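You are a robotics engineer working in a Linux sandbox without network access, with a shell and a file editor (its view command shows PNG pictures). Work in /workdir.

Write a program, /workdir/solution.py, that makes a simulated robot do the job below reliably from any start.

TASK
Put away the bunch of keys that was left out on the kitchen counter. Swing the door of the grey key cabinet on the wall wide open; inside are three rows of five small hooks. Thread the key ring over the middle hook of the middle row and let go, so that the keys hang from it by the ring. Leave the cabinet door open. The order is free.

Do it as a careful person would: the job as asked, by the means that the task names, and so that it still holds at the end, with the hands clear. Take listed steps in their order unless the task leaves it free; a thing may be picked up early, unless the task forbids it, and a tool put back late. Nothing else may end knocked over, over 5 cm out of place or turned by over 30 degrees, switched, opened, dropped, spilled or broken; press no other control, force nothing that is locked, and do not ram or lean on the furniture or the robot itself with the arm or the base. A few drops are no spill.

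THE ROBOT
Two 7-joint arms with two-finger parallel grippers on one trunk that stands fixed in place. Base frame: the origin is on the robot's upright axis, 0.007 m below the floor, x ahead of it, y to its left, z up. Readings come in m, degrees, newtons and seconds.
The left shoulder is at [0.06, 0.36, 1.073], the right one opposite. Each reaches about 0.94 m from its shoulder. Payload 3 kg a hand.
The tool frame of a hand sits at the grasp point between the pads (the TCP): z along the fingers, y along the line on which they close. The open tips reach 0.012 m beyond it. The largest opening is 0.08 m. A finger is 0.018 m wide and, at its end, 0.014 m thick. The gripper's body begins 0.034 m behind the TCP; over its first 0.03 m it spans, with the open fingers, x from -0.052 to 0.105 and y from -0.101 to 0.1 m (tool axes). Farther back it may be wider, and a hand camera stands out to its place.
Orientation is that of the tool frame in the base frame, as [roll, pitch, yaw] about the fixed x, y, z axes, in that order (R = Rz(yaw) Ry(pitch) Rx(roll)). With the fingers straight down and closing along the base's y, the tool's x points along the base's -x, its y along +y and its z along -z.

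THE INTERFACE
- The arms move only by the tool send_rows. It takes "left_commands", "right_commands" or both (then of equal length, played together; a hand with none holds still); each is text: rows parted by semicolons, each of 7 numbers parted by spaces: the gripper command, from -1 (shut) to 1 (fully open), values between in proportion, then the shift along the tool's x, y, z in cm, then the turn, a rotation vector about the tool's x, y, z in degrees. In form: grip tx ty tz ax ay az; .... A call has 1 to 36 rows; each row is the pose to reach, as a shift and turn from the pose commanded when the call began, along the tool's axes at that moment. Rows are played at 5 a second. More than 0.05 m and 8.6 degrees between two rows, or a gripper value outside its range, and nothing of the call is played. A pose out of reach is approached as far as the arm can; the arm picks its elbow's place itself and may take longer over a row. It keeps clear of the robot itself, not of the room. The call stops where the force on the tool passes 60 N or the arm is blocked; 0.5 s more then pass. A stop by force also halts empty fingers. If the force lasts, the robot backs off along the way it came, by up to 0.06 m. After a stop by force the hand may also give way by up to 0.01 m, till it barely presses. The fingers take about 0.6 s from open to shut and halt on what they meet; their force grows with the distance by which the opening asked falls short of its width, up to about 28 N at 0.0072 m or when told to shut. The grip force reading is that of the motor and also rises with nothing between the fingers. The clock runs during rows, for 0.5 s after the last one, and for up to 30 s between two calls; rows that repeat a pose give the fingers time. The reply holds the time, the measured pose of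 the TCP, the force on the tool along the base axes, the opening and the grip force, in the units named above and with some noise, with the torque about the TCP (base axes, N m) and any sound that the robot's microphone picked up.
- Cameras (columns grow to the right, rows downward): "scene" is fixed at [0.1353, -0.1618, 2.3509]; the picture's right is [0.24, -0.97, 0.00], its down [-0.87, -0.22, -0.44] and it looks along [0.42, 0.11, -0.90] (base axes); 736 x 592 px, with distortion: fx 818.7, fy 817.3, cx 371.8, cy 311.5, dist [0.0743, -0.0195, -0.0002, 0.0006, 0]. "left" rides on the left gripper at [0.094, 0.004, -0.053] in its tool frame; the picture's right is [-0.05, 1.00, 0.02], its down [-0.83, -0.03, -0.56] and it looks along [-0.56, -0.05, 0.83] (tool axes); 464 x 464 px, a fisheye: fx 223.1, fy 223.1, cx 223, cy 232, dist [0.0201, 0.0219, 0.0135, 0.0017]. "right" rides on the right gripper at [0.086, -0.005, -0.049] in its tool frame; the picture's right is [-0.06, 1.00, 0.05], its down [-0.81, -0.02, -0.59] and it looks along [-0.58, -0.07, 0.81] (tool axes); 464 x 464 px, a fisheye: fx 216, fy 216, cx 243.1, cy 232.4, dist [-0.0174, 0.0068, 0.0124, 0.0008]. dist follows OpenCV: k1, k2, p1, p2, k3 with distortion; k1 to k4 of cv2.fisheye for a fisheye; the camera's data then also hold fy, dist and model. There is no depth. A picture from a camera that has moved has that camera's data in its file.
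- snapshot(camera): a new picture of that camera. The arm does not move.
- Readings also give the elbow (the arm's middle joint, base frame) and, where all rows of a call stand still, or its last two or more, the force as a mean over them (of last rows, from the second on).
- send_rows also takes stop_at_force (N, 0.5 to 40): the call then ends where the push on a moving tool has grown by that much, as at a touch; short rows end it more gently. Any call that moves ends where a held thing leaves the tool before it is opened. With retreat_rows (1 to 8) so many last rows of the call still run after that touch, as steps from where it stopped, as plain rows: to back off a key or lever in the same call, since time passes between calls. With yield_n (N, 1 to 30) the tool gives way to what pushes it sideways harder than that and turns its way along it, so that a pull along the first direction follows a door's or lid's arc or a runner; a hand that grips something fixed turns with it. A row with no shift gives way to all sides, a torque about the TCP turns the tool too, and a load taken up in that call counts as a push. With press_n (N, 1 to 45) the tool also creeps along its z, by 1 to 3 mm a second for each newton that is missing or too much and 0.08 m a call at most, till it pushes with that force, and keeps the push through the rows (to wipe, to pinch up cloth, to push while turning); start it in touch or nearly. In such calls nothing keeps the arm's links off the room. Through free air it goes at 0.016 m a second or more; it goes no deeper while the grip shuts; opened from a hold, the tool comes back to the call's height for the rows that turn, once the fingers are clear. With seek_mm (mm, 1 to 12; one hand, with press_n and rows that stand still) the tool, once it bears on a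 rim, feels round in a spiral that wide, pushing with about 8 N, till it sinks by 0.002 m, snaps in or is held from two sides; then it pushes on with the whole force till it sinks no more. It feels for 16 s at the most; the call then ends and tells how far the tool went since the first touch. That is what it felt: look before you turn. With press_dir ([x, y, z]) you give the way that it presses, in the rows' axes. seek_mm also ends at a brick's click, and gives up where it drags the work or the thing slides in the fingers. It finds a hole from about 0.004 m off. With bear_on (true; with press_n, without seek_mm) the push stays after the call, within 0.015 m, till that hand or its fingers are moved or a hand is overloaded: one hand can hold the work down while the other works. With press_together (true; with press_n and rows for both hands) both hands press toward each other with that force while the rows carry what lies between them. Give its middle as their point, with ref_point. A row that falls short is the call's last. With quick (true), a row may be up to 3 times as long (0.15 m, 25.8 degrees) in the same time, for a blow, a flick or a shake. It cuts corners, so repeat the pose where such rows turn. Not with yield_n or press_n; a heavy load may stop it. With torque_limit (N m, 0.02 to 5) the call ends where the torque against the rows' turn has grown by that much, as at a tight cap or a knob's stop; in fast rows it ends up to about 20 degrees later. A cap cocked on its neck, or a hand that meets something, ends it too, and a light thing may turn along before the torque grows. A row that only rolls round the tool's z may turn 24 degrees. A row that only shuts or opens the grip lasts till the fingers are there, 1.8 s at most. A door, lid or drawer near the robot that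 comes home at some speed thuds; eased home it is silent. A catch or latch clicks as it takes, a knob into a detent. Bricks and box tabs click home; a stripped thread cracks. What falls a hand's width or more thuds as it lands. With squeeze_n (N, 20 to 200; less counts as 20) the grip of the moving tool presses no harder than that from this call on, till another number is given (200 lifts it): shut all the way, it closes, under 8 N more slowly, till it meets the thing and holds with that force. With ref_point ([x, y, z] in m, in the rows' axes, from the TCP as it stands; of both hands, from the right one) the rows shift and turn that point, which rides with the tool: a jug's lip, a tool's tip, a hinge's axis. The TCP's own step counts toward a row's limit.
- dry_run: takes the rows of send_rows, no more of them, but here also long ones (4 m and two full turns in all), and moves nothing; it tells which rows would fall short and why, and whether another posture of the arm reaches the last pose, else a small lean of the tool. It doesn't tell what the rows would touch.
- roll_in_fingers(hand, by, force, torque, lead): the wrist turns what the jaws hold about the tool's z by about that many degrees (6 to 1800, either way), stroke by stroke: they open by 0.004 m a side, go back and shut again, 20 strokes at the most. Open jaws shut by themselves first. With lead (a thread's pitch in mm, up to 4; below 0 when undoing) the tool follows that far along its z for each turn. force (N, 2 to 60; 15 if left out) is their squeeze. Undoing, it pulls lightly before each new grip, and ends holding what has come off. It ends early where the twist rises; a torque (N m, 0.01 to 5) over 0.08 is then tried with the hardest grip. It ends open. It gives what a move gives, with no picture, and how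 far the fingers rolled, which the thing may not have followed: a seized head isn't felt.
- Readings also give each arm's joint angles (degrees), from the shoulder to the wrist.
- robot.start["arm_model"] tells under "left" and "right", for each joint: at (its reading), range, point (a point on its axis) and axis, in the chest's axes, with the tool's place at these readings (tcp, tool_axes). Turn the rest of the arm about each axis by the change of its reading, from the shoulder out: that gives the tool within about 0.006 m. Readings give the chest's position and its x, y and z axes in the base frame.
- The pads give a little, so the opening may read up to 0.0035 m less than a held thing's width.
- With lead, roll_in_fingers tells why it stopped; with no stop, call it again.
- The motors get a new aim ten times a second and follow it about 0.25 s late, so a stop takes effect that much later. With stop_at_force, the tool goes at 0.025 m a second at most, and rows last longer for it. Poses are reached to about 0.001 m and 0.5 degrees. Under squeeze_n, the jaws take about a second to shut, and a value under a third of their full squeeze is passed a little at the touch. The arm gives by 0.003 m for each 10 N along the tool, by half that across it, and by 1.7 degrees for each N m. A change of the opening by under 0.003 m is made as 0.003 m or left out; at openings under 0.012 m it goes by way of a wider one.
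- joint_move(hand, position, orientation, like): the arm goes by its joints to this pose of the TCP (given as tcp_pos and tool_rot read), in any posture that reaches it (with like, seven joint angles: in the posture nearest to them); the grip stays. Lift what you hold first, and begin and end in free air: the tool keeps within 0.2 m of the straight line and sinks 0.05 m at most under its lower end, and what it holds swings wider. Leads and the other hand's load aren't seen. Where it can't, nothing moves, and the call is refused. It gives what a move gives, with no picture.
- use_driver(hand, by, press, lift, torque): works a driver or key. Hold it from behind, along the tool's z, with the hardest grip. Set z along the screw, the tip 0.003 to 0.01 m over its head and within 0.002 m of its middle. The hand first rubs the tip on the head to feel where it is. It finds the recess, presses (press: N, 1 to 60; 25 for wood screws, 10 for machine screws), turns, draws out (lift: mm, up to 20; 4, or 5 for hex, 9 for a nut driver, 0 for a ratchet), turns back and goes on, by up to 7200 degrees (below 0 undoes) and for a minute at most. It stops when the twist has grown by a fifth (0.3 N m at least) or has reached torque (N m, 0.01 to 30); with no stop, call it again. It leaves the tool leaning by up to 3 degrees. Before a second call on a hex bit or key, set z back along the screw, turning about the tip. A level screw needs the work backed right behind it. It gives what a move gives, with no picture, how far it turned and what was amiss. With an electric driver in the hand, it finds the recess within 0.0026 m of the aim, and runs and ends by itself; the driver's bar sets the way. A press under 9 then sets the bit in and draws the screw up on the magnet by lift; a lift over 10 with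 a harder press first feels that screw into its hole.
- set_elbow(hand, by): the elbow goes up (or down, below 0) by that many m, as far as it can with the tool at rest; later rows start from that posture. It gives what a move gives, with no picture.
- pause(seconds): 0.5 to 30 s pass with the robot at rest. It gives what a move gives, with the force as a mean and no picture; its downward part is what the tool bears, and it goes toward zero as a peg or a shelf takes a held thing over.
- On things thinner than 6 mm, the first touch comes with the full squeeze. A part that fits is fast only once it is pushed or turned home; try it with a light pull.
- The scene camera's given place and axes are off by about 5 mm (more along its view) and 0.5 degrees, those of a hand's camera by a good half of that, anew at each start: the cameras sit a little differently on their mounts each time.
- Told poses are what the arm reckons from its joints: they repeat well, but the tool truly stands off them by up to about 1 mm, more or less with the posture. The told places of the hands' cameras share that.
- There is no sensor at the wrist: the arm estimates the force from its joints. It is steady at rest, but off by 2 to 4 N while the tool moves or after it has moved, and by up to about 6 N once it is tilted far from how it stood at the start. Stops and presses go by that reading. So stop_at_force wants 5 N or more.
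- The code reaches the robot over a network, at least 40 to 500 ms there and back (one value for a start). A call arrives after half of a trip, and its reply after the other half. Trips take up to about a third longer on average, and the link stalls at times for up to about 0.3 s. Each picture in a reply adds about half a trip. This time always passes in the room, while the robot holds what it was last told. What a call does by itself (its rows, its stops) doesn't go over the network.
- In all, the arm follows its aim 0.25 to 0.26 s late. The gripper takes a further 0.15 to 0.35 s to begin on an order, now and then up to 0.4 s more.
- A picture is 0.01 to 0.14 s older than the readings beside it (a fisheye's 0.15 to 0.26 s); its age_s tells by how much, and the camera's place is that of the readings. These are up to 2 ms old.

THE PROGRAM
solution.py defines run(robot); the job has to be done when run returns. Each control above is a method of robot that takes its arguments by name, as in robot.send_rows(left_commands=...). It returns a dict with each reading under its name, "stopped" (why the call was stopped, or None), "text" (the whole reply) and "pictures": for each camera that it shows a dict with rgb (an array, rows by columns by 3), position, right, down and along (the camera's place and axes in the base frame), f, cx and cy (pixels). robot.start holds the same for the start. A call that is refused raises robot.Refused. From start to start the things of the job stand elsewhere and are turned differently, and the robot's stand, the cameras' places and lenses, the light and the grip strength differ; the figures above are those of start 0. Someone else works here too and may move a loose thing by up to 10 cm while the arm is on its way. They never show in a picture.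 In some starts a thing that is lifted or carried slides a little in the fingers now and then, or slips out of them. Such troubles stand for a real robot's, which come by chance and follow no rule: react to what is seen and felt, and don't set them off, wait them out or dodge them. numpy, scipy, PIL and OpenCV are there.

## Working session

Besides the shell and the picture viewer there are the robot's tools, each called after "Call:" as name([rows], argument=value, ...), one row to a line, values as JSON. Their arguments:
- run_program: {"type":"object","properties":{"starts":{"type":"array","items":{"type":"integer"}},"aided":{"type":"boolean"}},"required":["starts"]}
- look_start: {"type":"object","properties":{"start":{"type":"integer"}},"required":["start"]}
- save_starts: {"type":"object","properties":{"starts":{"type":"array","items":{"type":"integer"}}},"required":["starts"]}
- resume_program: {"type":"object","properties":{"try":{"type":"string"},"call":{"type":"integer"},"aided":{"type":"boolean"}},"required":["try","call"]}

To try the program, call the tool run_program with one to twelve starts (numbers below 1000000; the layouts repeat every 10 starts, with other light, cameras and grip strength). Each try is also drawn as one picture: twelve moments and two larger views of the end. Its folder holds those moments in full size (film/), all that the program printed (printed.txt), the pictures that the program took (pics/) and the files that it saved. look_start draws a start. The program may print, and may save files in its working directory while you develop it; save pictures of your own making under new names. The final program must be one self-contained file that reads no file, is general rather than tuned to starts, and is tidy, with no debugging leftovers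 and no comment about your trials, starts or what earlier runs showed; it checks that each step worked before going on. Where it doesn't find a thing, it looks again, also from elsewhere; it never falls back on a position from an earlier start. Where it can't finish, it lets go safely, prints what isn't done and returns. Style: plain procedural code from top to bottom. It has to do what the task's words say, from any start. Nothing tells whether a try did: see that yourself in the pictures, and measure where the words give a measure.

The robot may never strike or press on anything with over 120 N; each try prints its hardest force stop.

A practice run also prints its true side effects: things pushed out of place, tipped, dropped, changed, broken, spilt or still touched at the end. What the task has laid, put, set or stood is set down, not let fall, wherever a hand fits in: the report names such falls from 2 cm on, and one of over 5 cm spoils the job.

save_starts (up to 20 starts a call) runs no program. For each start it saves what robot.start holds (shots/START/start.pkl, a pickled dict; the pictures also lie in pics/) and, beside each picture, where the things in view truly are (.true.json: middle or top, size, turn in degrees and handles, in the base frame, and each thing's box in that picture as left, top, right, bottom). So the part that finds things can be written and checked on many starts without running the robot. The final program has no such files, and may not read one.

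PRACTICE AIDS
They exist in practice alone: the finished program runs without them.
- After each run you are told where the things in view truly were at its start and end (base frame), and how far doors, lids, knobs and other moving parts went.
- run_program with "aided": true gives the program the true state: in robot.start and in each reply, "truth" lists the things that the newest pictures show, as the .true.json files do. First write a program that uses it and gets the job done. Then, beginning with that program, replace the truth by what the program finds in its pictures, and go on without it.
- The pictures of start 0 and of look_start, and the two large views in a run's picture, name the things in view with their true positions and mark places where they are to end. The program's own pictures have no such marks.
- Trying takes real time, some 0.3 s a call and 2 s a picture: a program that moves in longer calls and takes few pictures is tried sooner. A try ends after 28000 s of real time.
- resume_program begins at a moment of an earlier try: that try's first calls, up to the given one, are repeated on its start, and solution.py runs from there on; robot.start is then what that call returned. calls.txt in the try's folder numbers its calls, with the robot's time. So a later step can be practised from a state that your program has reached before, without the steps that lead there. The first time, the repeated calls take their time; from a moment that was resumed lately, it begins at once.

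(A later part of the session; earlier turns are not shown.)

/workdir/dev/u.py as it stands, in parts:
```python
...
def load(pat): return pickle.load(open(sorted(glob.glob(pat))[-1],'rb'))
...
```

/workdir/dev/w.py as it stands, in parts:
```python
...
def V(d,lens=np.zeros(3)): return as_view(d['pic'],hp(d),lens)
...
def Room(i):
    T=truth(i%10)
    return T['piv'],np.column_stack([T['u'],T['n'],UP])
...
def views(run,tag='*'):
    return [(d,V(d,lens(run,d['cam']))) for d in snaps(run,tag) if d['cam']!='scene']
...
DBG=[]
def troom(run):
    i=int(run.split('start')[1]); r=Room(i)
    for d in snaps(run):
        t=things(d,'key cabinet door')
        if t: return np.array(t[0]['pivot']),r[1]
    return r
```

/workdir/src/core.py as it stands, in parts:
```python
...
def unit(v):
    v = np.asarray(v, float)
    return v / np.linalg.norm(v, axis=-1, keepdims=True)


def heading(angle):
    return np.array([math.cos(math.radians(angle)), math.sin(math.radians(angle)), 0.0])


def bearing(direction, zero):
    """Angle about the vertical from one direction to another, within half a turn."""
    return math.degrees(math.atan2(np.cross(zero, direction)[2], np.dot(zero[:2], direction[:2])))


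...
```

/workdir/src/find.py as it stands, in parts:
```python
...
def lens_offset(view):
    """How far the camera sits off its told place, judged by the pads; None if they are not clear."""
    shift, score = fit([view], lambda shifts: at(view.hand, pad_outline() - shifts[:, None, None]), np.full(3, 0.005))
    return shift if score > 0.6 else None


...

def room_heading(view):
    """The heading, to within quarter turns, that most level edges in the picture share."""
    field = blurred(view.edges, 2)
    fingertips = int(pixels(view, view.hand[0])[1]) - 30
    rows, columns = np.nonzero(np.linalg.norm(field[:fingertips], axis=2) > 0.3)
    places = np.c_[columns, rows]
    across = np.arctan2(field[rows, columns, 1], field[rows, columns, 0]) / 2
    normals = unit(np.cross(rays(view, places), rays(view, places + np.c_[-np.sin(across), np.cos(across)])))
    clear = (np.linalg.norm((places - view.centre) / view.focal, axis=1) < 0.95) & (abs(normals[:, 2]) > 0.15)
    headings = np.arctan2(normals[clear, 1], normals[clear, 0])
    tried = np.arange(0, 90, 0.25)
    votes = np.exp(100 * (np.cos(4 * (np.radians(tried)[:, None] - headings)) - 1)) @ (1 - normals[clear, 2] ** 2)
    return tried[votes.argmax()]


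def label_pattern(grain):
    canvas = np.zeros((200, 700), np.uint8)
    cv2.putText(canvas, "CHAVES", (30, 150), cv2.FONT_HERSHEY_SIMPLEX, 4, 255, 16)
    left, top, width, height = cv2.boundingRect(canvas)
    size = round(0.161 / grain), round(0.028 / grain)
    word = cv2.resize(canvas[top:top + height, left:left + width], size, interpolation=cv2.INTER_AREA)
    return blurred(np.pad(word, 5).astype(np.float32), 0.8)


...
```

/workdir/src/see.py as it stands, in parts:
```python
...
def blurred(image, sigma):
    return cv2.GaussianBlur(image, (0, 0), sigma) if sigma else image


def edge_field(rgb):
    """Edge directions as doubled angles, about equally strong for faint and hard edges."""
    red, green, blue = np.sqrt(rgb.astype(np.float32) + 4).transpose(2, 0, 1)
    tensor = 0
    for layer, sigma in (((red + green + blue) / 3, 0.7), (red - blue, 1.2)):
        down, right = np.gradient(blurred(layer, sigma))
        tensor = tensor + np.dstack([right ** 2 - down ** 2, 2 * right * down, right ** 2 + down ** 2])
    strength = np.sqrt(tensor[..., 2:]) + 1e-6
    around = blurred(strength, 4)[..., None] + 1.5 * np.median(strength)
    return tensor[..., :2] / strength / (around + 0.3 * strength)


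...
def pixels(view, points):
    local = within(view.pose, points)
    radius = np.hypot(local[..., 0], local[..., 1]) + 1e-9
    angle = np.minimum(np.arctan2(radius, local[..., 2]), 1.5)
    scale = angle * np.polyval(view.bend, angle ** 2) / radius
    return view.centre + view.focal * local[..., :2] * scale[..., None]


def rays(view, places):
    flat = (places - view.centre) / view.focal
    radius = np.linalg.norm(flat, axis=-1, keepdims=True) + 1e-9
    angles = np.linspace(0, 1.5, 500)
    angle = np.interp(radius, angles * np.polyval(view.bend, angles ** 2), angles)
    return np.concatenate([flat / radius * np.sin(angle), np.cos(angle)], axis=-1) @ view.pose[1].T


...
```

View /workdir/v/a.png

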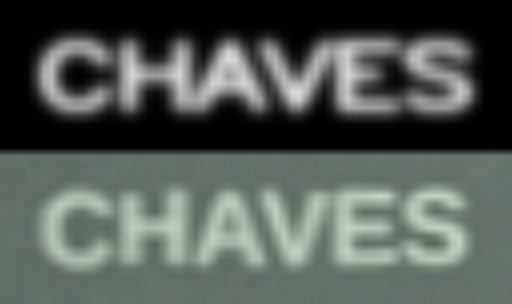

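```bash
cd /workdir && python3 - <<'E'
s=open('src/see.py').read()
s=s.replace("        down, right = np.gradient(blurred(layer, sigma))\n","        right, down = (cv2.Scharr(blurred(layer, sigma), -1, *order) for order in ((1, 0), (0, 1)))\n")
open('src/see.py','w').write(s)
s=open('src/find.py').read()
a=s.index("def room_heading"); b=s.index("def label_pattern")
s=s[:a]+'''def room_heading(views):
    """The heading, to within quarter turns, that most level edges in the pictures share."""
    tried, votes = np.arange(0, 90, 0.25), 0
    for view in views:
        field = blurred(view.edges, 2.5)[:int(pixels(view, view.hand[0])[1]) - 30]
        rows, columns = np.nonzero(np.linalg.norm(field, axis=2) > 0.35)
        places = np.c_[columns, rows]
        across = np.arctan2(field[rows, columns, 1], field[rows, columns, 0]) / 2
        planes = unit(np.cross(rays(view, places), rays(view, places + np.c_[-np.sin(across), np.cos(across)])))
        planes = planes[np.linalg.norm((places - view.centre) / view.focal, axis=1) < 0.95]
        misses = np.radians(tried)[:, None] - np.arctan2(planes[:, 1], planes[:, 0])
        weights = (abs(planes[:, 2]) > 0.15) * (1 - planes[:, 2] ** 2)
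        votes = votes + np.exp(60 * (np.cos(4 * misses) - 1)) @ weights
    DBG.append(votes)
    return tried[votes.argmax()]


'''+s[b:]
open('src/find.py','w').write(s)
E
cat > /tmp/a.py <<'E'
exec(open('/workdir/dev/w.py').read())
def ev(vs,R):
    w=room_heading(vs); vt=DBG[-1]; e=(np.arange(0,90,.25)-bearing(R[1][:,0],heading(0))+45)%90-45
    return '%6.2f(%.1f)'%(e[vt.argmax()],vt[abs(e)<3].max()/vt[abs(e)>8].max())
for s in range(20):
    st=pickle.load(open(f'shots/{s}/start.pkl','rb')); vs=[V({'pic':st['pictures'][h],'read':st,'cam':h}) for h in ('left','right')]; R=Room(s)
    print(s,ev(vs[:1],R),ev(vs[1:],R),ev(vs,R),[None if (x:=lens_offset(v)) is None else np.round(x*1000,1) for v in vs],np.round(vs[0].hand[0],2),np.round(vs[1].hand[0],2))
for run in ['020_start1','023_start2','023_start13','021_start4','023_start6','023_start7','021_start8','023_start9']:
    vs=views(run); R=troom(run); f=[v for d,v in vs if 'true_keys' in d['tag']][0]; a=[v for d,v in vs if 'ajar' in d['tag']][0]
    print(run,ev([vs[0][1]],R),ev([vs[3][1]],R),ev([a],R),ev([f],R))
E
python3 /tmp/a.py
```

```text
0  -0.15(1.3)  -1.40(2.9)  -0.65(1.7) [array([ 3.7, -1.2, -2.2]), array([ 2.2, -3.2, -2.2])] [0.45 0.19 1.39] [ 0.3  -0.15  1.48]
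1  -0.81(4.0)  -1.06(1.3)  -0.81(2.2) [array([-1.9,  1.8,  7.1]), array([ 1. ,  0.5, -2.8])] [0.3  0.14 1.47] [ 0.38 -0.16  1.42]
2  -0.53(1.4)   0.22(1.3)  -0.28(1.4) [array([-0.1,  0.8,  2.2]), array([ 0.1,  1.3, -1.2])] [0.43 0.22 1.38] [ 0.31 -0.13  1.45]
3  -0.13(2.0)  -0.38(1.2)  -0.38(1.6) [array([ 4. , -0.4, -1. ]), array([ 0.1,  1.1, -3. ])] [0.45 0.18 1.41] [ 0.39 -0.11  1.4 ]
4  -0.75(1.6)  -0.75(2.9)  -0.75(2.7) [array([ 5.7, -0.2, -0.7]), array([0.3, 0.1, 2.3])] [0.41 0.05 1.38] [ 0.27 -0.2   1.5 ]
5  -0.42(1.8)   0.08(3.3)  -0.17(2.4) [array([ 0. , -0. ,  1.3]), array([ 0.6, -1.7,  2.2])] [0.46 0.16 1.38] [ 0.32 -0.11  1.46]
6  -0.76(2.3)   0.24(2.1)  -0.26(2.4) [array([-2.6,  0.7,  4.6]), array([ 3.8,  2.5, -8.4])] [0.46 0.16 1.4 ] [ 0.31 -0.13  1.45]
7  -1.15(1.7)  -1.15(1.7)  -1.15(1.7) [array([-1.4, -2.2,  0.2]), array([ 0.2,  0.3, -2.2])] [0.39 0.13 1.42] [ 0.45 -0.27  1.42]
8  -0.90(2.3) -44.15(0.8)  -0.65(1.2) [array([ 0.1, -0.7,  6.5]), array([-0.3,  0.4,  0.5])] [0.18 0.28 1.5 ] [0.33 0.03 1.39]
9  -0.29(2.9)  -0.54(2.6)  -0.54(2.9) [array([ 1.8, -2.1,  1.2]), array([ 3.9,  2. , -0.6])] [0.46 0.14 1.39] [ 0.34 -0.23  1.47]
10  -0.90(1.5)  44.85(0.9)  -1.15(1.2) [array([ 0.2, -4.6,  1.6]), array([1.5, 0.2, 1.7])] [0.4  0.11 1.41] [ 0.41 -0.26  1.43]
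11  -0.81(3.4)  -0.81(2.6)  -0.81(3.1) [array([-1.5, -3.1, -0.2]), array([ 4.6, -3.8, -4. ])] [0.31 0.13 1.48] [ 0.36 -0.2   1.46]
12   0.22(2.2)  -0.78(1.1)  -0.28(1.5) [array([-3.3, -1.8, -0.9]), array([-0.6, -0.2,  2.5])] [0.37 0.18 1.46] [ 0.39 -0.13  1.42]
13  -0.13(2.1)  -0.88(1.3)  -0.38(1.6) [array([-0.8, -0.7,  1.2]), array([ 2.8,  0.5, -0.8])] [0.42 0.24 1.41] [ 0.46 -0.16  1.37]
14  -0.75(2.7)  -0.75(2.2)  -0.75(2.4) [array([-1.7, -1.8,  1.2]), array([ 0. , -0.1, -4.5])] [0.39 0.12 1.41] [ 0.42 -0.24  1.43]
15  -0.42(1.5)   0.08(3.7)  -0.17(2.1) [array([ 4.5, -3. , -2. ]), array([-2.8, -1.1,  4.3])] [0.46 0.15 1.38] [ 0.32 -0.11  1.47]
16  -0.76(3.3)  -0.51(1.3)  -0.51(2.2) [array([-1.9, -1.1,  3.4]), array([-3.9,  1.3,  0.6])] [0.32 0.1  1.44] [ 0.43 -0.23  1.43]
17  -0.15(1.5)  -1.15(2.9)  -0.65(2.0) [array([ 2.1, -0.2, -1.9]), array([ 2.3,  4.8, -0.9])] [0.4  0.09 1.38] [ 0.37 -0.18  1.45]
18  -0.90(4.1) -43.90(0.9)  -0.90(1.6) [array([ 0.4, -2.3,  2.9]), array([-1.2,  0. ,  0.9])] [0.31 0.38 1.46] [0.33 0.04 1.42]
19  -1.04(2.3)  -0.29(1.5)  -0.79(1.8) [array([ 1.6, -0.4,  0.2]), array([ 1.1, -0.3, -1.6])] [0.32 0.11 1.46] [ 0.36 -0.2   1.44]
020_start1  -1.56(1.4)  -2.31(1.5)  34.69(0.9)   0.44(2.0)
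023_start2  -0.53(1.3)  -0.78(1.3)  21.22(0.3)  -0.03(1.4)
023_start13  -0.88(1.1)  -0.38(3.3)  30.12(0.4)  -0.13(1.1)
021_start4  -0.75(2.6)  -1.25(1.6)   0.25(1.3)  -0.25(2.7)
023_start6  -0.51(1.2)  -2.76(1.7) -15.76(0.2)   0.24(2.9)
023_start7  -1.65(1.5)  -1.90(2.3)  -0.40(1.2) -44.90(0.9)
021_start8 -44.40(0.7)  29.35(0.4) -14.40(0.3)  -0.40(2.1)
023_start9  -1.04(2.0)  -2.04(1.2)  -5.54(0.9)  -0.29(1.4)
```

```bash
cd /workdir && ls && cat src/core.py
```

```text
dev
pics
runs
shots
solution.py
src
start0
v
"""Hangs the bunch of keys from the counter on the middle hook of the key cabinet.

The left hand pulls the door ajar by its knob and lays the keys so that their blades
overhang the plaques they lie on. The hand that reaches the hook takes them by the
blades, which leaves the ring free, pushes the door wide open and threads the ring.

A pose is a pair (position, axes as columns). Lengths are in m and angles in degrees.
The cabinet's frame sits on the hinge at the door's mid-height; its axes run along the
wall toward the door's free edge, out of the wall, and up.
"""
import math
from types import SimpleNamespace

import cv2
import numpy as np
from scipy.spatial.transform import Rotation

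UP = np.array([0.0, 0.0, 1.0])


class Trouble(Exception):
    """A step could not be done."""


# ---------------------------------------------------------------- geometry

def unit(v):
    v = np.asarray(v, float)
    return v / np.linalg.norm(v, axis=-1, keepdims=True)


def heading(angle):
    return np.array([math.cos(math.radians(angle)), math.sin(math.radians(angle)), 0.0])


def bearing(direction, zero):
    """Angle about the vertical from one direction to another, within half a turn."""
    return math.degrees(math.atan2(np.cross(zero, direction)[2], np.dot(zero[:2], direction[:2])))


def turn(axis, angle):
    return Rotation.from_rotvec(unit(axis) * angle, degrees=True).as_matrix()


def turn_between(axes, other):
    """Rotation vector, in the first axes, that leads to the other ones."""
    return Rotation.from_matrix(axes.T @ other).as_rotvec(degrees=True)


def facing(direction, pitch):
    """Tool axes with the fingers pitched down from a level direction and the camera below."""
    z = direction * math.cos(math.radians(pitch)) - UP * math.sin(math.radians(pitch))
    y = np.cross(UP, direction)
    return np.column_stack([np.cross(y, z), y, z])


def at(pose, points):
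    """Base-frame places of points given in the frame of a pose."""
    return pose[0] + np.asarray(points, float) @ pose[1].T


def within(pose, points):
    """Places of base-frame points in the frame of a pose."""
    return (points - pose[0]) @ pose[1]


def swung(pose, angle):
    """The frame of the door when it is opened by a further angle."""
    return pose[0], turn(UP, -angle) @ pose[1]


# ---------------------------------------------------------------- moving the arms

def set_up(robot):
    rig = SimpleNamespace(robot=robot, now=dict(robot.start), aim={}, grip={}, shoulder={}, lens={})
    for hand in ("left", "right"):
        rig.aim[hand] = tool(rig, hand)
        rig.grip[hand] = 1.0
        rig.shoulder[hand] = np.add(rig.now["chest position"], rig.now["arm_model"][hand]["point"][0])
        rig.lens[hand] = np.zeros(3)
    return rig


def tool(rig, hand):
    axes = Rotation.from_euler("xyz", rig.now[hand + "_tool_rot"], degrees=True).as_matrix()
    return np.array(rig.now[hand + "_tcp_pos"], float), axes


def in_reach(rig, hand, position, axes):
    """Whether the arm reaches a pose with its elbow still a little bent."""
    fingers = axes[:, 2]
    wrist = position - 0.207 * fingers - rig.shoulder[hand]
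    return math.hypot(wrist @ fingers, np.linalg.norm(np.cross(wrist, fingers)) - 0.088) < 0.712


def from_above(rig, hand, position, camera_side):
    """A pose with level jaws and the fingers as nearly straight down as the arm's reach allows."""
    for lean in sorted(range(-45, 46), key=abs):
        axes = facing(-camera_side, 90 + lean)
        if in_reach(rig, hand, position, axes):
            return position, axes
    raise Trouble(f"the keys are out of the {hand} arm's reach")


def go(rig, hand, *way, step=0.03, opening=None, hold=0, **options):
    """Moves a tool through poses. Tells whether a touch that was asked for ended the move."""
    if opening is not None:
        rig.grip[hand] = opening / 0.04 - 1
    poses = [rig.aim[hand]]
    for position, axes in way:
        start, start_axes = poses[-1]
        twist = turn_between(start_axes, axes)
        count = math.ceil(max(1, np.linalg.norm(position - start) / step, np.linalg.norm(twist) / 7))
        for part in np.arange(1, count + 1) / count:
            turned = Rotation.from_rotvec(twist * part, degrees=True).as_matrix()
            poses.append((start + (position - start) * part, start_axes @ turned))
    poses = poses[1:] + poses[-1:] * hold
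    for first in range(0, len(poses), 36):
        batch, aim = poses[first:first + 36], rig.aim[hand]
        rows = [[rig.grip[hand], *within(aim, p) * 100, *turn_between(aim[1], a)] for p, a in batch]
        text = "; ".join(" ".join(f"{value:.4f}" for value in row) for row in rows)
        rig.now.update(rig.robot.send_rows(**{hand + "_commands": text}, **options))
        stopped = rig.now["stopped"]
        rig.aim[hand] = tool(rig, hand) if stopped else batch[-1]
        if stopped and "stop_at_force" in options:
            return True
        if stopped:
            raise Trouble(f"the {hand} hand was {stopped}")
        if np.linalg.norm(tool(rig, hand)[0] - batch[-1][0]) > 0.012:
            raise Trouble(f"the {hand} hand fell short of its goal")
    return False


def nudge(rig, hand, shift, **options):
    position, axes = rig.aim[hand]
    return go(rig, hand, (position + shift, axes), **options)


def swing(rig, hand, goal, posture):
    """Takes the arm through free air to a pose, in a posture like the given joint angles."""
    angles = Rotation.from_matrix(goal[1]).as_euler("xyz", degrees=True)
    try:
        rig.now.update(rig.robot.joint_move(
            hand=hand, position=goal[0].tolist(), orientation=angles.tolist(), like=posture))
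    except rig.robot.Refused:
        go(rig, hand, goal)
        return
    rig.aim[hand] = tool(rig, hand)
    if rig.now["stopped"]:
        raise Trouble(f"the {hand} hand was {rig.now['stopped']}")
```

```bash
cd /workdir && cat src/see.py src/find.py
```

```text
# ---------------------------------------------------------------- pictures and outline fitting

def blurred(image, sigma):
    return cv2.GaussianBlur(image, (0, 0), sigma) if sigma else image


def edge_field(rgb):
    """Edge directions as doubled angles, about equally strong for faint and hard edges."""
    red, green, blue = np.sqrt(rgb.astype(np.float32) + 4).transpose(2, 0, 1)
    tensor = 0
    for layer, sigma in (((red + green + blue) / 3, 0.7), (red - blue, 1.2)):
        right, down = (cv2.Scharr(blurred(layer, sigma), -1, *order) for order in ((1, 0), (0, 1)))
        tensor = tensor + np.dstack([right ** 2 - down ** 2, 2 * right * down, right ** 2 + down ** 2])
    strength = np.sqrt(tensor[..., 2:]) + 1e-6
    around = blurred(strength, 4)[..., None] + 1.5 * np.median(strength)
    return tensor[..., :2] / strength / (around + 0.3 * strength)


def as_view(picture, hand_pose, lens_shift):
    return SimpleNamespace(
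        rgb=picture["rgb"], edges=edge_field(picture["rgb"]), hand=hand_pose,
        pose=(picture["position"] + hand_pose[1] @ lens_shift,
              np.column_stack([picture["right"], picture["down"], picture["along"]])),
        focal=np.array([picture["f"], picture["fy"]]), centre=np.array([picture["cx"], picture["cy"]]),
        bend=np.r_[picture["dist"][3::-1], 1])


def look(rig, hand):
    """A picture from a hand's camera, taken once the hand has come to rest."""
    rig.now.update(rig.robot.pause(seconds=0.5))
    picture = rig.robot.snapshot(camera=hand)["pictures"][hand]
    return as_view(picture, tool(rig, hand), rig.lens[hand])


def pixels(view, points):
    local = within(view.pose, points)
    radius = np.hypot(local[..., 0], local[..., 1]) + 1e-9
    angle = np.minimum(np.arctan2(radius, local[..., 2]), 1.5)
    scale = angle * np.polyval(view.bend, angle ** 2) / radius
    return view.centre + view.focal * local[..., :2] * scale[..., None]


def rays(view, places):
    flat = (places - view.centre) / view.focal
    radius = np.linalg.norm(flat, axis=-1, keepdims=True) + 1e-9
    angles = np.linspace(0, 1.5, 500)
    angle = np.interp(radius, angles * np.polyval(view.bend, angles ** 2), angles)
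    return np.concatenate([flat / radius * np.sin(angle), np.cos(angle)], axis=-1) @ view.pose[1].T


def sample(image, places):
    return cv2.remap(image, places.astype(np.float32), None, cv2.INTER_LINEAR)


def strokes(corners, spacing, closed=False):
    """A line through the corners as short strokes: an array of (start, end) pairs."""
    corners = np.array(list(corners) + list(corners[:closed]), float)
    pieces = []
    for a, b in zip(corners, corners[1:]):
        marks = np.linspace(a, b, 1 + math.ceil(np.linalg.norm(b - a) / spacing))
        pieces.append(np.stack([marks[:-1], marks[1:]], axis=1))
    return np.concatenate(pieces)


def circle(centre, radius, normal_axis, spacing):
    angles = np.linspace(0, 2 * math.pi, 1 + math.ceil(2 * math.pi * radius / spacing))
    rim = np.insert(np.c_[np.cos(angles), np.sin(angles)], normal_axis, 0, axis=1)
    return strokes(centre + radius * rim, spacing)


def agreement(view, field, outlines):
    """For each of several outlines, how well its strokes lie along edges of the picture."""
    ends = pixels(view, outlines)
    x, y = np.moveaxis(ends[:, :, 1] - ends[:, :, 0], -1, 0)
    found = sample(field, ends.mean(axis=2))
    return np.mean((found[..., 0] * (y * y - x * x) - found[..., 1] * 2 * x * y) / (x * x + y * y + 1e-6), axis=1)


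def fit(views, outlines_for, spread, blurs=(3, 2, 2, 1, 1, 0, 0, 0, 0, 0), count=300):
    """Searches the changes, of about the given spread, that lay an outline onto the edges seen.

    outlines_for turns rows of changes into outlines in the base frame. Returns the best
    change and its agreement with the pictures.
    """
    random = np.random.default_rng(0)
    best = random.normal(size=(count, len(spread)))
    for sigma in blurs:
        fields = [blurred(view.edges, sigma) * (1 + sigma / 2) for view in views]
        for _ in range(3):
            a, b, c = best[random.integers(len(best), size=(3, count))]
            tried = np.vstack([best, a + (b - c) * random.uniform(0.2, 0.9, (count, 1))])
            outlines = outlines_for(tried * spread)
            scores = np.mean([agreement(*pair, outlines) for pair in zip(views, fields)], axis=0)
            order = np.argsort(0.003 * np.sum(tried ** 2, axis=1) - scores)
            best = tried[order[:count // 6]]
    return best[0] * spread, scores[order[0]]


def moved(pose, changes):
    """Poses that differ from one by shifts and rotation vectors along its own axes."""
    turns = Rotation.from_rotvec(changes[..., 3:6], degrees=True).as_matrix()
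    return at(pose, changes[..., :3]), pose[1] @ turns


def placed(poses, outline):
    """An outline at each of several poses."""
    return poses[0][:, None, None] + np.einsum("pij,sej->psei", poses[1], outline, optimize=True)


def fit_upright(views, pose, outline, shift, twist, **options):
    """The pose, shifted and turned about the vertical, at which an outline fits best; and its score."""
    spread = np.r_[np.ones(3) * shift, 0, 0, twist]
    change, score = fit(views, lambda changes: placed(moved(pose, changes), outline), spread, **options)
    return moved(pose, change), score


# ---------------------------------------------------------------- the hands' cameras

def pad_outline():
    """The edges of the open hand's black pads that its own camera sees, in the tool frame."""
    side = strokes([(8.8, 40.3, 9.4), (8.8, 49.3, 9.4), (8.8, 49.3, -5.5)], 2.3)
    back = strokes([(8.8, 48.6, -5.5), (-8.8, 48.6, -5.5), (-8.8, 40.3, -5.5), (-8.8, 40.3, 9.4)], 3)
    pad = np.concatenate([side, back]) / 1000
    return np.concatenate([pad, pad * [1, -1, 1]])


def lens_offset(view):
    """How far the camera sits off its told place, judged by the pads; None if they are not clear."""
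    shift, score = fit([view], lambda shifts: at(view.hand, pad_outline() - shifts[:, None, None]), np.full(3, 0.005))
    return shift if score > 0.6 else None


# ---------------------------------------------------------------- seeing the cabinet

KNOB = np.array([0.253, 0.026, -0.036])
LABEL = np.array([0.1285, 0.0, 0.079])
MIDDLE_RAIL = np.array([0.15, -0.071, 0.025])
HOOK = np.array([(0, 0, 1), (0, 5, 0), (0, 5, -15), (0, 8, -18), (0, 19, -18), (0, 27, -10.5)]) / 1000


def wall_axes(along):
    return np.column_stack([along, np.cross(along, UP), UP])


def door_rim(depth=0.0):
    corners = [(0.003, depth, -0.177), (0.297, depth, -0.177), (0.297, depth, 0.177), (0.003, depth, 0.177)]
    return strokes(corners, 0.012, closed=True)


def door_outline():
    return np.concatenate([door_rim(), circle(KNOB, 0.0175, 1, 0.006), circle((0.263, 0.002, 0.079), 0.011, 1, 0.006)])


def cabinet_outline():
    """The front rim of the open cabinet, its three rails and their hooks."""
    parts = [strokes([(side, -0.012, -top), (0.3 - side, -0.012, -top), (0.3 - side, -0.012, top),
                      (side, -0.012, top)], 0.03) for side, top in ((0, 0.18), (0.012, 0.168))]
    for row in (-1, 0, 1):
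        rail = MIDDLE_RAIL + UP * 0.11 * row
        parts += [strokes([rail + (-0.13, 0, edge), rail + (0.13, 0, edge)], 0.02) for edge in (-0.011, 0.011)]
        parts += [strokes(rail + HOOK + (0.054 * column, 0, 0), 0.004) for column in range(-2, 3)]
    return np.concatenate(parts)


def room_heading(views):
    """The heading, to within quarter turns, that most level edges in the pictures share."""
    tried, votes = np.arange(0, 90, 0.25), 0
    for view in views:
        field = blurred(view.edges, 2.5)[:int(pixels(view, view.hand[0])[1]) - 30]
        rows, columns = np.nonzero(np.linalg.norm(field, axis=2) > 0.35)
        places = np.c_[columns, rows]
        across = np.arctan2(field[rows, columns, 1], field[rows, columns, 0]) / 2
        planes = unit(np.cross(rays(view, places), rays(view, places + np.c_[-np.sin(across), np.cos(across)])))
        planes = planes[np.linalg.norm((places - view.centre) / view.focal, axis=1) < 0.95]
        misses = np.radians(tried)[:, None] - np.arctan2(planes[:, 1], planes[:, 0])
        weights = (abs(planes[:, 2]) > 0.15) * (1 - planes[:, 2] ** 2)
        votes = votes + np.exp(60 * (np.cos(4 * misses) - 1)) @ weights
    DBG.append(votes)
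    return tried[votes.argmax()]


def label_pattern(grain):
    canvas = np.zeros((200, 700), np.uint8)
    cv2.putText(canvas, "CHAVES", (30, 150), cv2.FONT_HERSHEY_SIMPLEX, 4, 255, 16)
    left, top, width, height = cv2.boundingRect(canvas)
    size = round(0.161 / grain), round(0.028 / grain)
    word = cv2.resize(canvas[top:top + height, left:left + width], size, interpolation=cv2.INTER_AREA)
    return blurred(np.pad(word, 5).astype(np.float32), 0.8)


def likeness(image, pattern):
    """Normalised correlation with a pattern, damped where the image is flat."""
    window = pattern.shape[::-1]
    variance = cv2.blur(image ** 2, window) - cv2.blur(image, window) ** 2
    kernel = (pattern - pattern.mean()) / (pattern.std() * pattern.size)
    return cv2.filter2D(image, -1, kernel) / np.sqrt(variance + 0.03 ** 2)


def spot_door(view, walls):
    """A rough pose of the door, from the word written on it; None if that is not in the picture."""
    grain = 0.003
    pattern = label_pattern(grain)
    grey = np.log(view.rgb.mean(axis=2, dtype=np.float32) + 10)
    down, across = np.mgrid[-100:100, -230:230] * grain
    best, door = 0.3, None
    for angle in walls + np.add.outer([0, 90, 180, 270], [-4, -20, -40]).ravel():
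        axes = wall_axes(heading(angle))
        if axes[:, 1] @ view.pose[1][:, 2] > 0:
            continue
        for distance in np.geomspace(0.2, 0.9, 34):
            plane = at((view.pose[0], axes), np.dstack([across, np.full_like(down, -distance), -down]))
            _, score, _, (column, row) = cv2.minMaxLoc(likeness(sample(grey, pixels(view, plane)), pattern))
            if score > best:
                best, door = score, (plane[row, column] - axes @ LABEL, axes)
    DBG.append(best)
    return door
```

```bash
cd /workdir && cat dev/m1.py dev/proxy.py; cat dev/w.py; cat /tmp/km.py
```

```text
def look(rig, hand):
    return rig.robot.snapshot(camera=hand)

def true_keys(rig, hand):
    look(rig, hand)
    t = rig.robot.thing('bunch')[0]
    return np.array(t['centre']), turn(UP, t['yaw'])

def report(rig, hand, room, tag):
    look(rig, hand); t = rig.robot.thing('bunch')[0]; k = np.array(t['centre'])
    T = tool(rig, hand)
    if tag not in ('v1','v2','v3','t1','open','back','c1'): print(tag, rig.now['time'], 'o', rig.now[hand + '_opening'], 'in tool', np.round(within(T, k) * 1000, 1), 'room', np.round(within(room, k) * 1000, 1), t.get('tilt'), )
    return within(T, k)

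def blade_grip(keys, toward):
    grips = [(keys[1] @ heading(a), at(keys, heading(a) * 0.0245 + heading(a + 90) * s)) for a, s in ((-30, 0.003), (32, -0.003))]
    e, p = max(grips, key=lambda g: g[0] @ toward)
    return p, e

def fetch(rig, hand, room):
    u, n, _ = room[1].T
    swing(rig, 'left', from_above(rig, 'left', at(room, [-0.05, 0.32, -0.15]), n), [10, 20, 0, 90, 0, 70, -30])
    def down(p, c, h='left'): return from_above(rig, h, p, turn(UP, c) @ n)
    for attempt in range(5):
        keys = true_keys(rig, 'left')
        top = max(rig.robot.thing('plaque'), key=lambda t: t['centre'][2]); c = np.array(top['centre']) + UP * 0.004
        k = max(range(4), key=lambda k: heading(top['yaw'] + 90 * k) @ u)
        out = heading(top['yaw'] + 90 * k); edge = c + out * (0.055, 0.0375)[k % 2] + np.cross(out, UP) * (0, 0.01)[k % 2]
        g, e = blade_grip(keys, out)
        print('over', round((g - edge) @ out, 4), round(bearing(e, out)), 'e', round(bearing(e, n)), round(bearing(e, keys[1][:, 0])))
        if (g - edge) @ out > 0.0115 + 0.035 * abs(np.cross(e, out)[2]): break
        b = bearing(e, u) + 90
        c0 = b if b < 135 else b - 180
        c1 = c0 + bearing(out, e)
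        go(rig, 'left', down(g + UP * 0.05 + u * 0.015, (c0 + bearing(rig.aim['left'][1][:, 0], n)) / 2), down(g + UP * 0.05 + u * 0.015, c0), down(g + UP * 0.022, c0), opening=0.056, hold=2, step=0.025)
        look(rig, 'left')
        nudge(rig, 'left', -UP * 0.02, stop_at_force=5, step=0.002)
        go(rig, 'left', opening=0, hold=5, squeeze_n=20); report(rig, 'left', room, 'pinch')
        p = rig.aim['left'][0]; g2 = edge + out * 0.0145; g2[2] = p[2]
        try:
            m0, m1 = p - e * 0.0245, g2 - out * 0.0245
            go(rig, 'left', *[down(m0 + (m1 - m0) * f + turn(UP, (c1 - c0) * f) @ e * 0.0245 + UP * 0.0025, c0 + (c1 - c0) * f) for f in np.linspace(0, 1, 7)], down(g2 + UP * 0.001, c1), step=0.006, hold=1)
        except Trouble as t: print(t)
        go(rig, 'left', opening=0.056, hold=3)
        nudge(rig, 'left', UP * 0.03, step=0.02, hold=1); report(rig, 'left', room, 'laid')
    if hand == 'right':
        go(rig, 'left', down(g2 + UP * 0.08 + n * 0.04, 30), down(at(room, [0, 0.35, -0.15]), 30))
        swing(rig, 'left', (at(room, [0.15, 0.62, 0.15]), facing(-n, 90)), [30, -30, 0, 90, 0, 120, -45])
        go(rig, 'right', (at(room, [0.42, 0.38, 0.08]), facing(-u, 70))); swing(rig, 'right', (at(room, [0.03, 0.36, -0.2]), facing(-u, 75)), [60, 25, -25, 90, 15, 50, -10])
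    keys = true_keys(rig, hand)
    t, e = blade_grip(keys, u); t = t + UP * 0.0025
    _, R = from_above(rig, hand, t + UP * 0.025, e); print('lean', math.degrees(math.acos(-R[2, 2])))
    if rig.aim[hand][1][:, 0] @ u < 0: go(rig, hand, down(t + UP * 0.06, 0))
    go(rig, hand, from_above(rig, hand, t + UP * 0.07 - e * 0.04, e), opening=0.056, hold=2); look(rig, hand)
    go(rig, hand, (t + UP * 0.025, R), hold=2); look(rig, hand)
    print(go(rig, hand, (t, R), step=0.003, stop_at_force=5))
    go(rig, hand, opening=0, hold=7, squeeze_n=30); report(rig, hand, room, 'shut')
    nudge(rig, hand, UP * 0.03, step=0.015)
    if hand == 'right': go(rig, hand, (at(room, [0.0, 0.3, -0.25]), facing(-u, 60)), (at(room, [0.3, 0.36, 0]), facing(-u, 40)), (at(room, [0.52, 0.2, 0.12]), facing(unit(-u - n), 30)), (at(room, [0.65, 0.06, 0.12]), facing(-n, 30)), hold=1)
    else: go(rig, hand, (at(room, [-0.07, 0.3, -0.27]), facing(-unit(n + u * 0.5), 65)), hold=1)
    report(rig, hand, room, 'lifted')
    return R.T @ keys[1]

def ajar(rig, room, a0):
    def knob(a, out=0.0):
        d = swung(room, a)
        return at(d, [0.253, 0.026 + out, -0.036]), facing(-d[1][:, 1], 35)
    d = swung(room, a0)
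    swing(rig, 'left', (at(d, [0.19, 0.17, 0.04]), knob(a0)[1]), [40, 10, 0, 90, 0, 30, -45]); look(rig, 'left')
    go(rig, 'left', knob(a0, 0.04), opening=0.08, hold=1); look(rig, 'left')
    go(rig, 'left', knob(a0), stop_at_force=8)
    go(rig, 'left', opening=0, hold=6, squeeze_n=25)
    go(rig, 'left', *[knob(a) for a in np.linspace(a0, 50, 20)[1:]])
    go(rig, 'left', opening=0.08, hold=3)
    go(rig, 'left', knob(50, 0.06), hold=1); look(rig, 'left')
    go(rig, 'left', (at(room, [0.08, 0.36, 0.03]), facing(-room[1][:, 1], 40)), hold=1); look(rig, 'left')

def run(robot):
    rig = set_up(robot)
    door = robot.thing('door')[0]
    piv = np.array(door['pivot']); knob = np.array(door['handles'][0])
    u = turn(UP, door['now'] + 5.87) @ unit((knob - piv) * [1, 1, 0]); n = np.cross(u, UP)
    room = piv, np.column_stack([u, n, UP])
    go(rig, 'right', (np.array([0.22, -0.36, 1.45]), facing(heading(0), 90)), hold=1); look(rig, 'right')
    for o in (0.03, 0.08): go(rig, 'right', opening=o, hold=4); look(rig, 'right')
    go(rig, 'left', (np.array([0.38, 0.2, 1.38]), facing(heading(-15), 30)), hold=1); look(rig, 'left')
    for o in (0.03, 0.08): go(rig, 'left', opening=o, hold=4); look(rig, 'left')
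    R = facing(-n, 30)
    hand = 'left' if in_reach(rig, 'left', at(room, [0.15, -0.05, -0.03]), R) else 'right'; print(hand)
    if hand == 'right': A = fetch(rig, hand, room)
    ajar(rig, room, door['now'])
    if hand == 'left':
        A = fetch(rig, hand, room)
        go(rig, hand, (at(room, [0.05, 0.32, -0.08]), facing(-n, 50)))
    R4 = facing(-n, 45)
    go(rig, 'left', (at(room, [0.33, 0.3, -0.06]), R4), hold=1); look(rig, 'left')
    go(rig, 'left', (at(room, [0.33, 0.13, -0.06]), R4), hold=1)
    go(rig, 'left', *[(at(room, [0.26 * math.cos(a) + 0.108, 0.26 * math.sin(a) - 0.06, -0.06]), R4) for a in np.radians(np.linspace(45, 98, 30))], hold=1)
    go(rig, 'left', (at(room, [0.2, 0.27, 0.03]), R4), hold=1); look(rig, 'left')
    if hand == 'right':
        go(rig, 'left', (at(room, [0.2, 0.42, 0.1]), facing(-n, 55)))
        swing(rig, 'left', (np.array([0.22, 0.45, 1.45]), facing(heading(0), 90)), [-20, -30, 0, 90, 0, 120, -45])
        go(rig, hand, (at(room, [0.4, 0.1, 0.08]), R))
    go(rig, hand, (at(room, [0.2, 0.17, 0.03]), R), hold=1); report(rig, hand, room, 'v1')
    go(rig, hand, (at(room, [0.15, 0.04, 0.06]), R), hold=1); report(rig, hand, room, 'v2')
    go(rig, hand, (at(room, [0.2, 0.03, 0.0]), R), hold=1); kc = report(rig, hand, room, 'v3')
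    def ring_at(p): return at(room, p) - R @ (kc + A @ [-0.0265, -0.001, 0]), R
    go(rig, hand, ring_at([0.1495, -0.024, 0.021]), step=0.015, hold=1); kc = report(rig, hand, room, 't0')
    print(go(rig, hand, ring_at([0.1495, -0.044, 0.0145]), ring_at([0.1495, -0.052, 0.008]), ring_at([0.1495, -0.055, 0.007]), step=0.003, stop_at_force=6)); report(rig, hand, room, 't1')
    print(nudge(rig, hand, -UP * 0.018 + n * 0.005, step=0.001, stop_at_force=5)); report(rig, hand, room, 'tug'); print('   ring', within(room, at(tool(rig, hand), kc + A @ [-0.0265, -0.001, 0])))
    go(rig, hand, opening=0.07, hold=6); report(rig, hand, room, 'open')
    nudge(rig, hand, n * 0.04, step=0.005, hold=1); report(rig, hand, room, 'back')
    go(rig, hand, (at(room, [0.17, 0.06, 0.02]), R), hold=1); report(rig, hand, room, 'c1')
    go(rig, hand, (at(room, [0.22, 0.2, 0.03]), R), hold=1); report(rig, hand, room, 'c2')


import pickle, time as _time
np.set_printoptions(precision=4, suppress=True, linewidth=200)
class Proxy:
    def __init__(s, robot):
        s.r = robot; s.start = robot.start; s.Refused = robot.Refused; s.n = 0; s.k = 0
        s.last = {k: v for k, v in robot.start.items() if k != 'pictures'}; s.log = open('log.txt', 'w'); s.truth = {}
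        s.keep(robot.start)
    def keep(s, r):
        t = r.get('truth') or []
        if isinstance(t, dict): t = t['things']
        s.seen = [x['name'] for x in t]
        for x in t: s.truth[x['name']] = x
    def thing(s, name):
        return [v for k, v in s.truth.items() if name in k]
    def __getattr__(s, name):
        def call(**kw):
            import sys
            f = sys._getframe(1); names = []
            while f and f.f_code.co_name != 'run': names.append(f.f_code.co_name); f = f.f_back
            where = '/'.join(x for x in names[::-1] if x not in ('go', 'nudge', 'swing', 'look', '<listcomp>'))
            try: r = getattr(s.r, name)(**kw)
            except s.Refused as e:
                print('REFUSED', where, name, str(e)[:150]); raise
            s.k += 1
            s.last.update({k: v for k, v in r.items() if k != 'pictures'}); L = s.last
            h = kw.get('hand') or kw.get('camera') or ('left' if 'left_commands' in kw else 'right')
            if name == 'snapshot':
                s.n += 1; s.keep(r)
                pickle.dump({'pic': r['pictures'][h], 'truth': r.get('truth'), 'read': dict(L), 'tag': where, 'cam': h}, open('snap%03d_%s.pkl' % (s.n, where.split('/')[-1]), 'wb'))
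                print(s.k, 'snap', s.n, where, file=s.log, flush=True)
            elif h != 'scene':
                print(s.k, name, where, h, 't', L['time'], 'p', L[h + '_tcp_pos'], 'F', L[h + '_wrist_force'], 'o', L[h + '_opening'], L[h + '_grip_force'], 'q', [round(q) for q in L[h + '_joint angles']], r.get('stopped') or '', file=s.log, flush=True)
            return r
        return call
_run = run
def run(robot):
    t = _time.process_time()
    p = Proxy(robot)
    try: _run(p)
    except Trouble as e: print('TROUBLE', e, p.last['text'][:300])
    print('cpu', round(_time.process_time() - t))
import glob, json, sys, pickle, time
for f in ('core','see','find'):
    try: exec(open(f'/workdir/src/{f}.py').read())
    except FileNotFoundError: pass
np.set_printoptions(precision=4,suppress=True,linewidth=200)
_s=open('/workdir/dev/u.py').read(); exec(_s[_s.index('def load'):_s.index('from scipy')])
def snaps(run,tag='*'): return [pickle.load(open(f,'rb')) for f in sorted(glob.glob(f'/workdir/runs/{run}/snap*_{tag}.pkl'))]
def hp(d): return tool(SimpleNamespace(now=d['read']),d['cam'])
def V(d,lens=np.zeros(3)): return as_view(d['pic'],hp(d),lens)
def draw(view,outs,z=3,box=None,g=0.6,pad=25):
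    im=cv2.resize(gam(view.rgb,g),None,fx=z,fy=z,interpolation=cv2.INTER_CUBIC); P=[]
    for o,col in zip(outs,[(0,255,0),(255,0,0),(0,255,255)]):
        px=(pixels(view,o)+0.5)*z-0.5; P.append(px.reshape(-1,2))
        for a,b in px:
            a,b=a*.75+b*.25,a*.25+b*.75
            cv2.line(im,tuple((a*16).round().astype(int).tolist()),tuple((b*16).round().astype(int).tolist()),col,1,cv2.LINE_AA,4)
    if box=='auto':
        P=np.vstack(P); lo=np.maximum(P.min(0)-pad,0).astype(int); hi=(P.max(0)+pad).astype(int); return im[lo[1]:hi[1],lo[0]:hi[0]]
    return im if box is None else im[box[1]*z:box[3]*z,box[0]*z:box[2]*z]
def Room(i):
    T=truth(i%10)
    return T['piv'],np.column_stack([T['u'],T['n'],UP])
def things(d,name):
    t=d['truth'] or []
    if isinstance(t,dict): t=t['things']
    return [x for x in t if name in x['name']]
_L={}
def lens(run,h):
    if (run,h) not in _L:
        DD=[d for d in snaps(run) if d['cam']==h and d['read'][h+'_opening']>0.079]
        if DD: v=V(DD[0])
        else:
            st=pickle.load(open('/workdir/shots/%s/start.pkl'%run.split('start')[1],'rb')); v=V({'pic':st['pictures'][h],'read':st,'cam':h})
        _L[run,h]=lens_offset(v)
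    return _L[run,h]
def views(run,tag='*'):
    return [(d,V(d,lens(run,d['cam']))) for d in snaps(run,tag) if d['cam']!='scene']
def rect(v,pose,w,h,res,img=None):
    a=(np.arange(w)-(w-1)/2)*res; b=(np.arange(h)-(h-1)/2)*res
    P=pose[0]+a[None,:,None]*pose[1][:,0]+b[:,None,None]*pose[1][:,1]
    return cv2.remap(v.rgb if img is None else img,pixels(v,P).astype(np.float32),None,cv2.INTER_CUBIC)
def tkeys(d):
    t=things(d,'bunch')
    return (np.array(t[0]['centre']),turn(UP,t[0]['yaw'])) if t else None
DBG=[]
def troom(run):
    i=int(run.split('start')[1]); r=Room(i)
    for d in snaps(run):
        t=things(d,'key cabinet door')
        if t: return np.array(t[0]['pivot']),r[1]
    return r
def model(m):
    cx,cy,rr,rz,a0,a1,a2,z0,z1,z2,h0,h1,hw,bw,bl,hole=m
    def line(a,b,n): k=np.linspace(a,b,n+1); return np.stack([k[:-1],k[1:]],1)
    def circ(c,r,n,z=0): a=np.linspace(0,2*np.pi,n+1); k=np.c_[c+r*np.cos(a),r*np.sin(a),0*a+z]; return np.stack([k[:-1],k[1:]],1)
    key=np.concatenate([line((h0+3,s*hw,0),(h1-3,s*hw,0),7) for s in (1,-1)]+[line((h,3-hw,0),(h,hw-3,0),7) for h in (h0,h1)]+[line((h1+2,s*bw,0),(bl-2,s*bw,0),7) for s in (1,-1)]+[line((bl,-2,0),(bl,2,0),2),circ(hole,3.5,8)])
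    parts=[circ(0,rr,32,rz)]+[key@turn(UP,a).T+[0,0,z] for a,z in ((a0,z0),(a1,z1),(a2,z2))]
    return (np.concatenate(parts)+[cx,cy,0])/1000,[len(p) for p in parts]
m0=np.array([-22.3,-.8,12.7,0,-30,1.2,32.5,-1.3,1.1,3.5,6.7,28.7,11,4.2,56.7,12.9])
O,L=model(m0); layer=np.repeat([1.5,0,1,2],L); mid=O.mean(1)*1000-[m0[0],m0[1],0]; keep=np.ones(len(O),bool)
for k in (1,2):
    q=mid@turn(UP,m0[4+k]); keep&=~((layer<k)&(abs(q[:,0]-17.7)<11.5)&(abs(q[:,1])<11.5))
```

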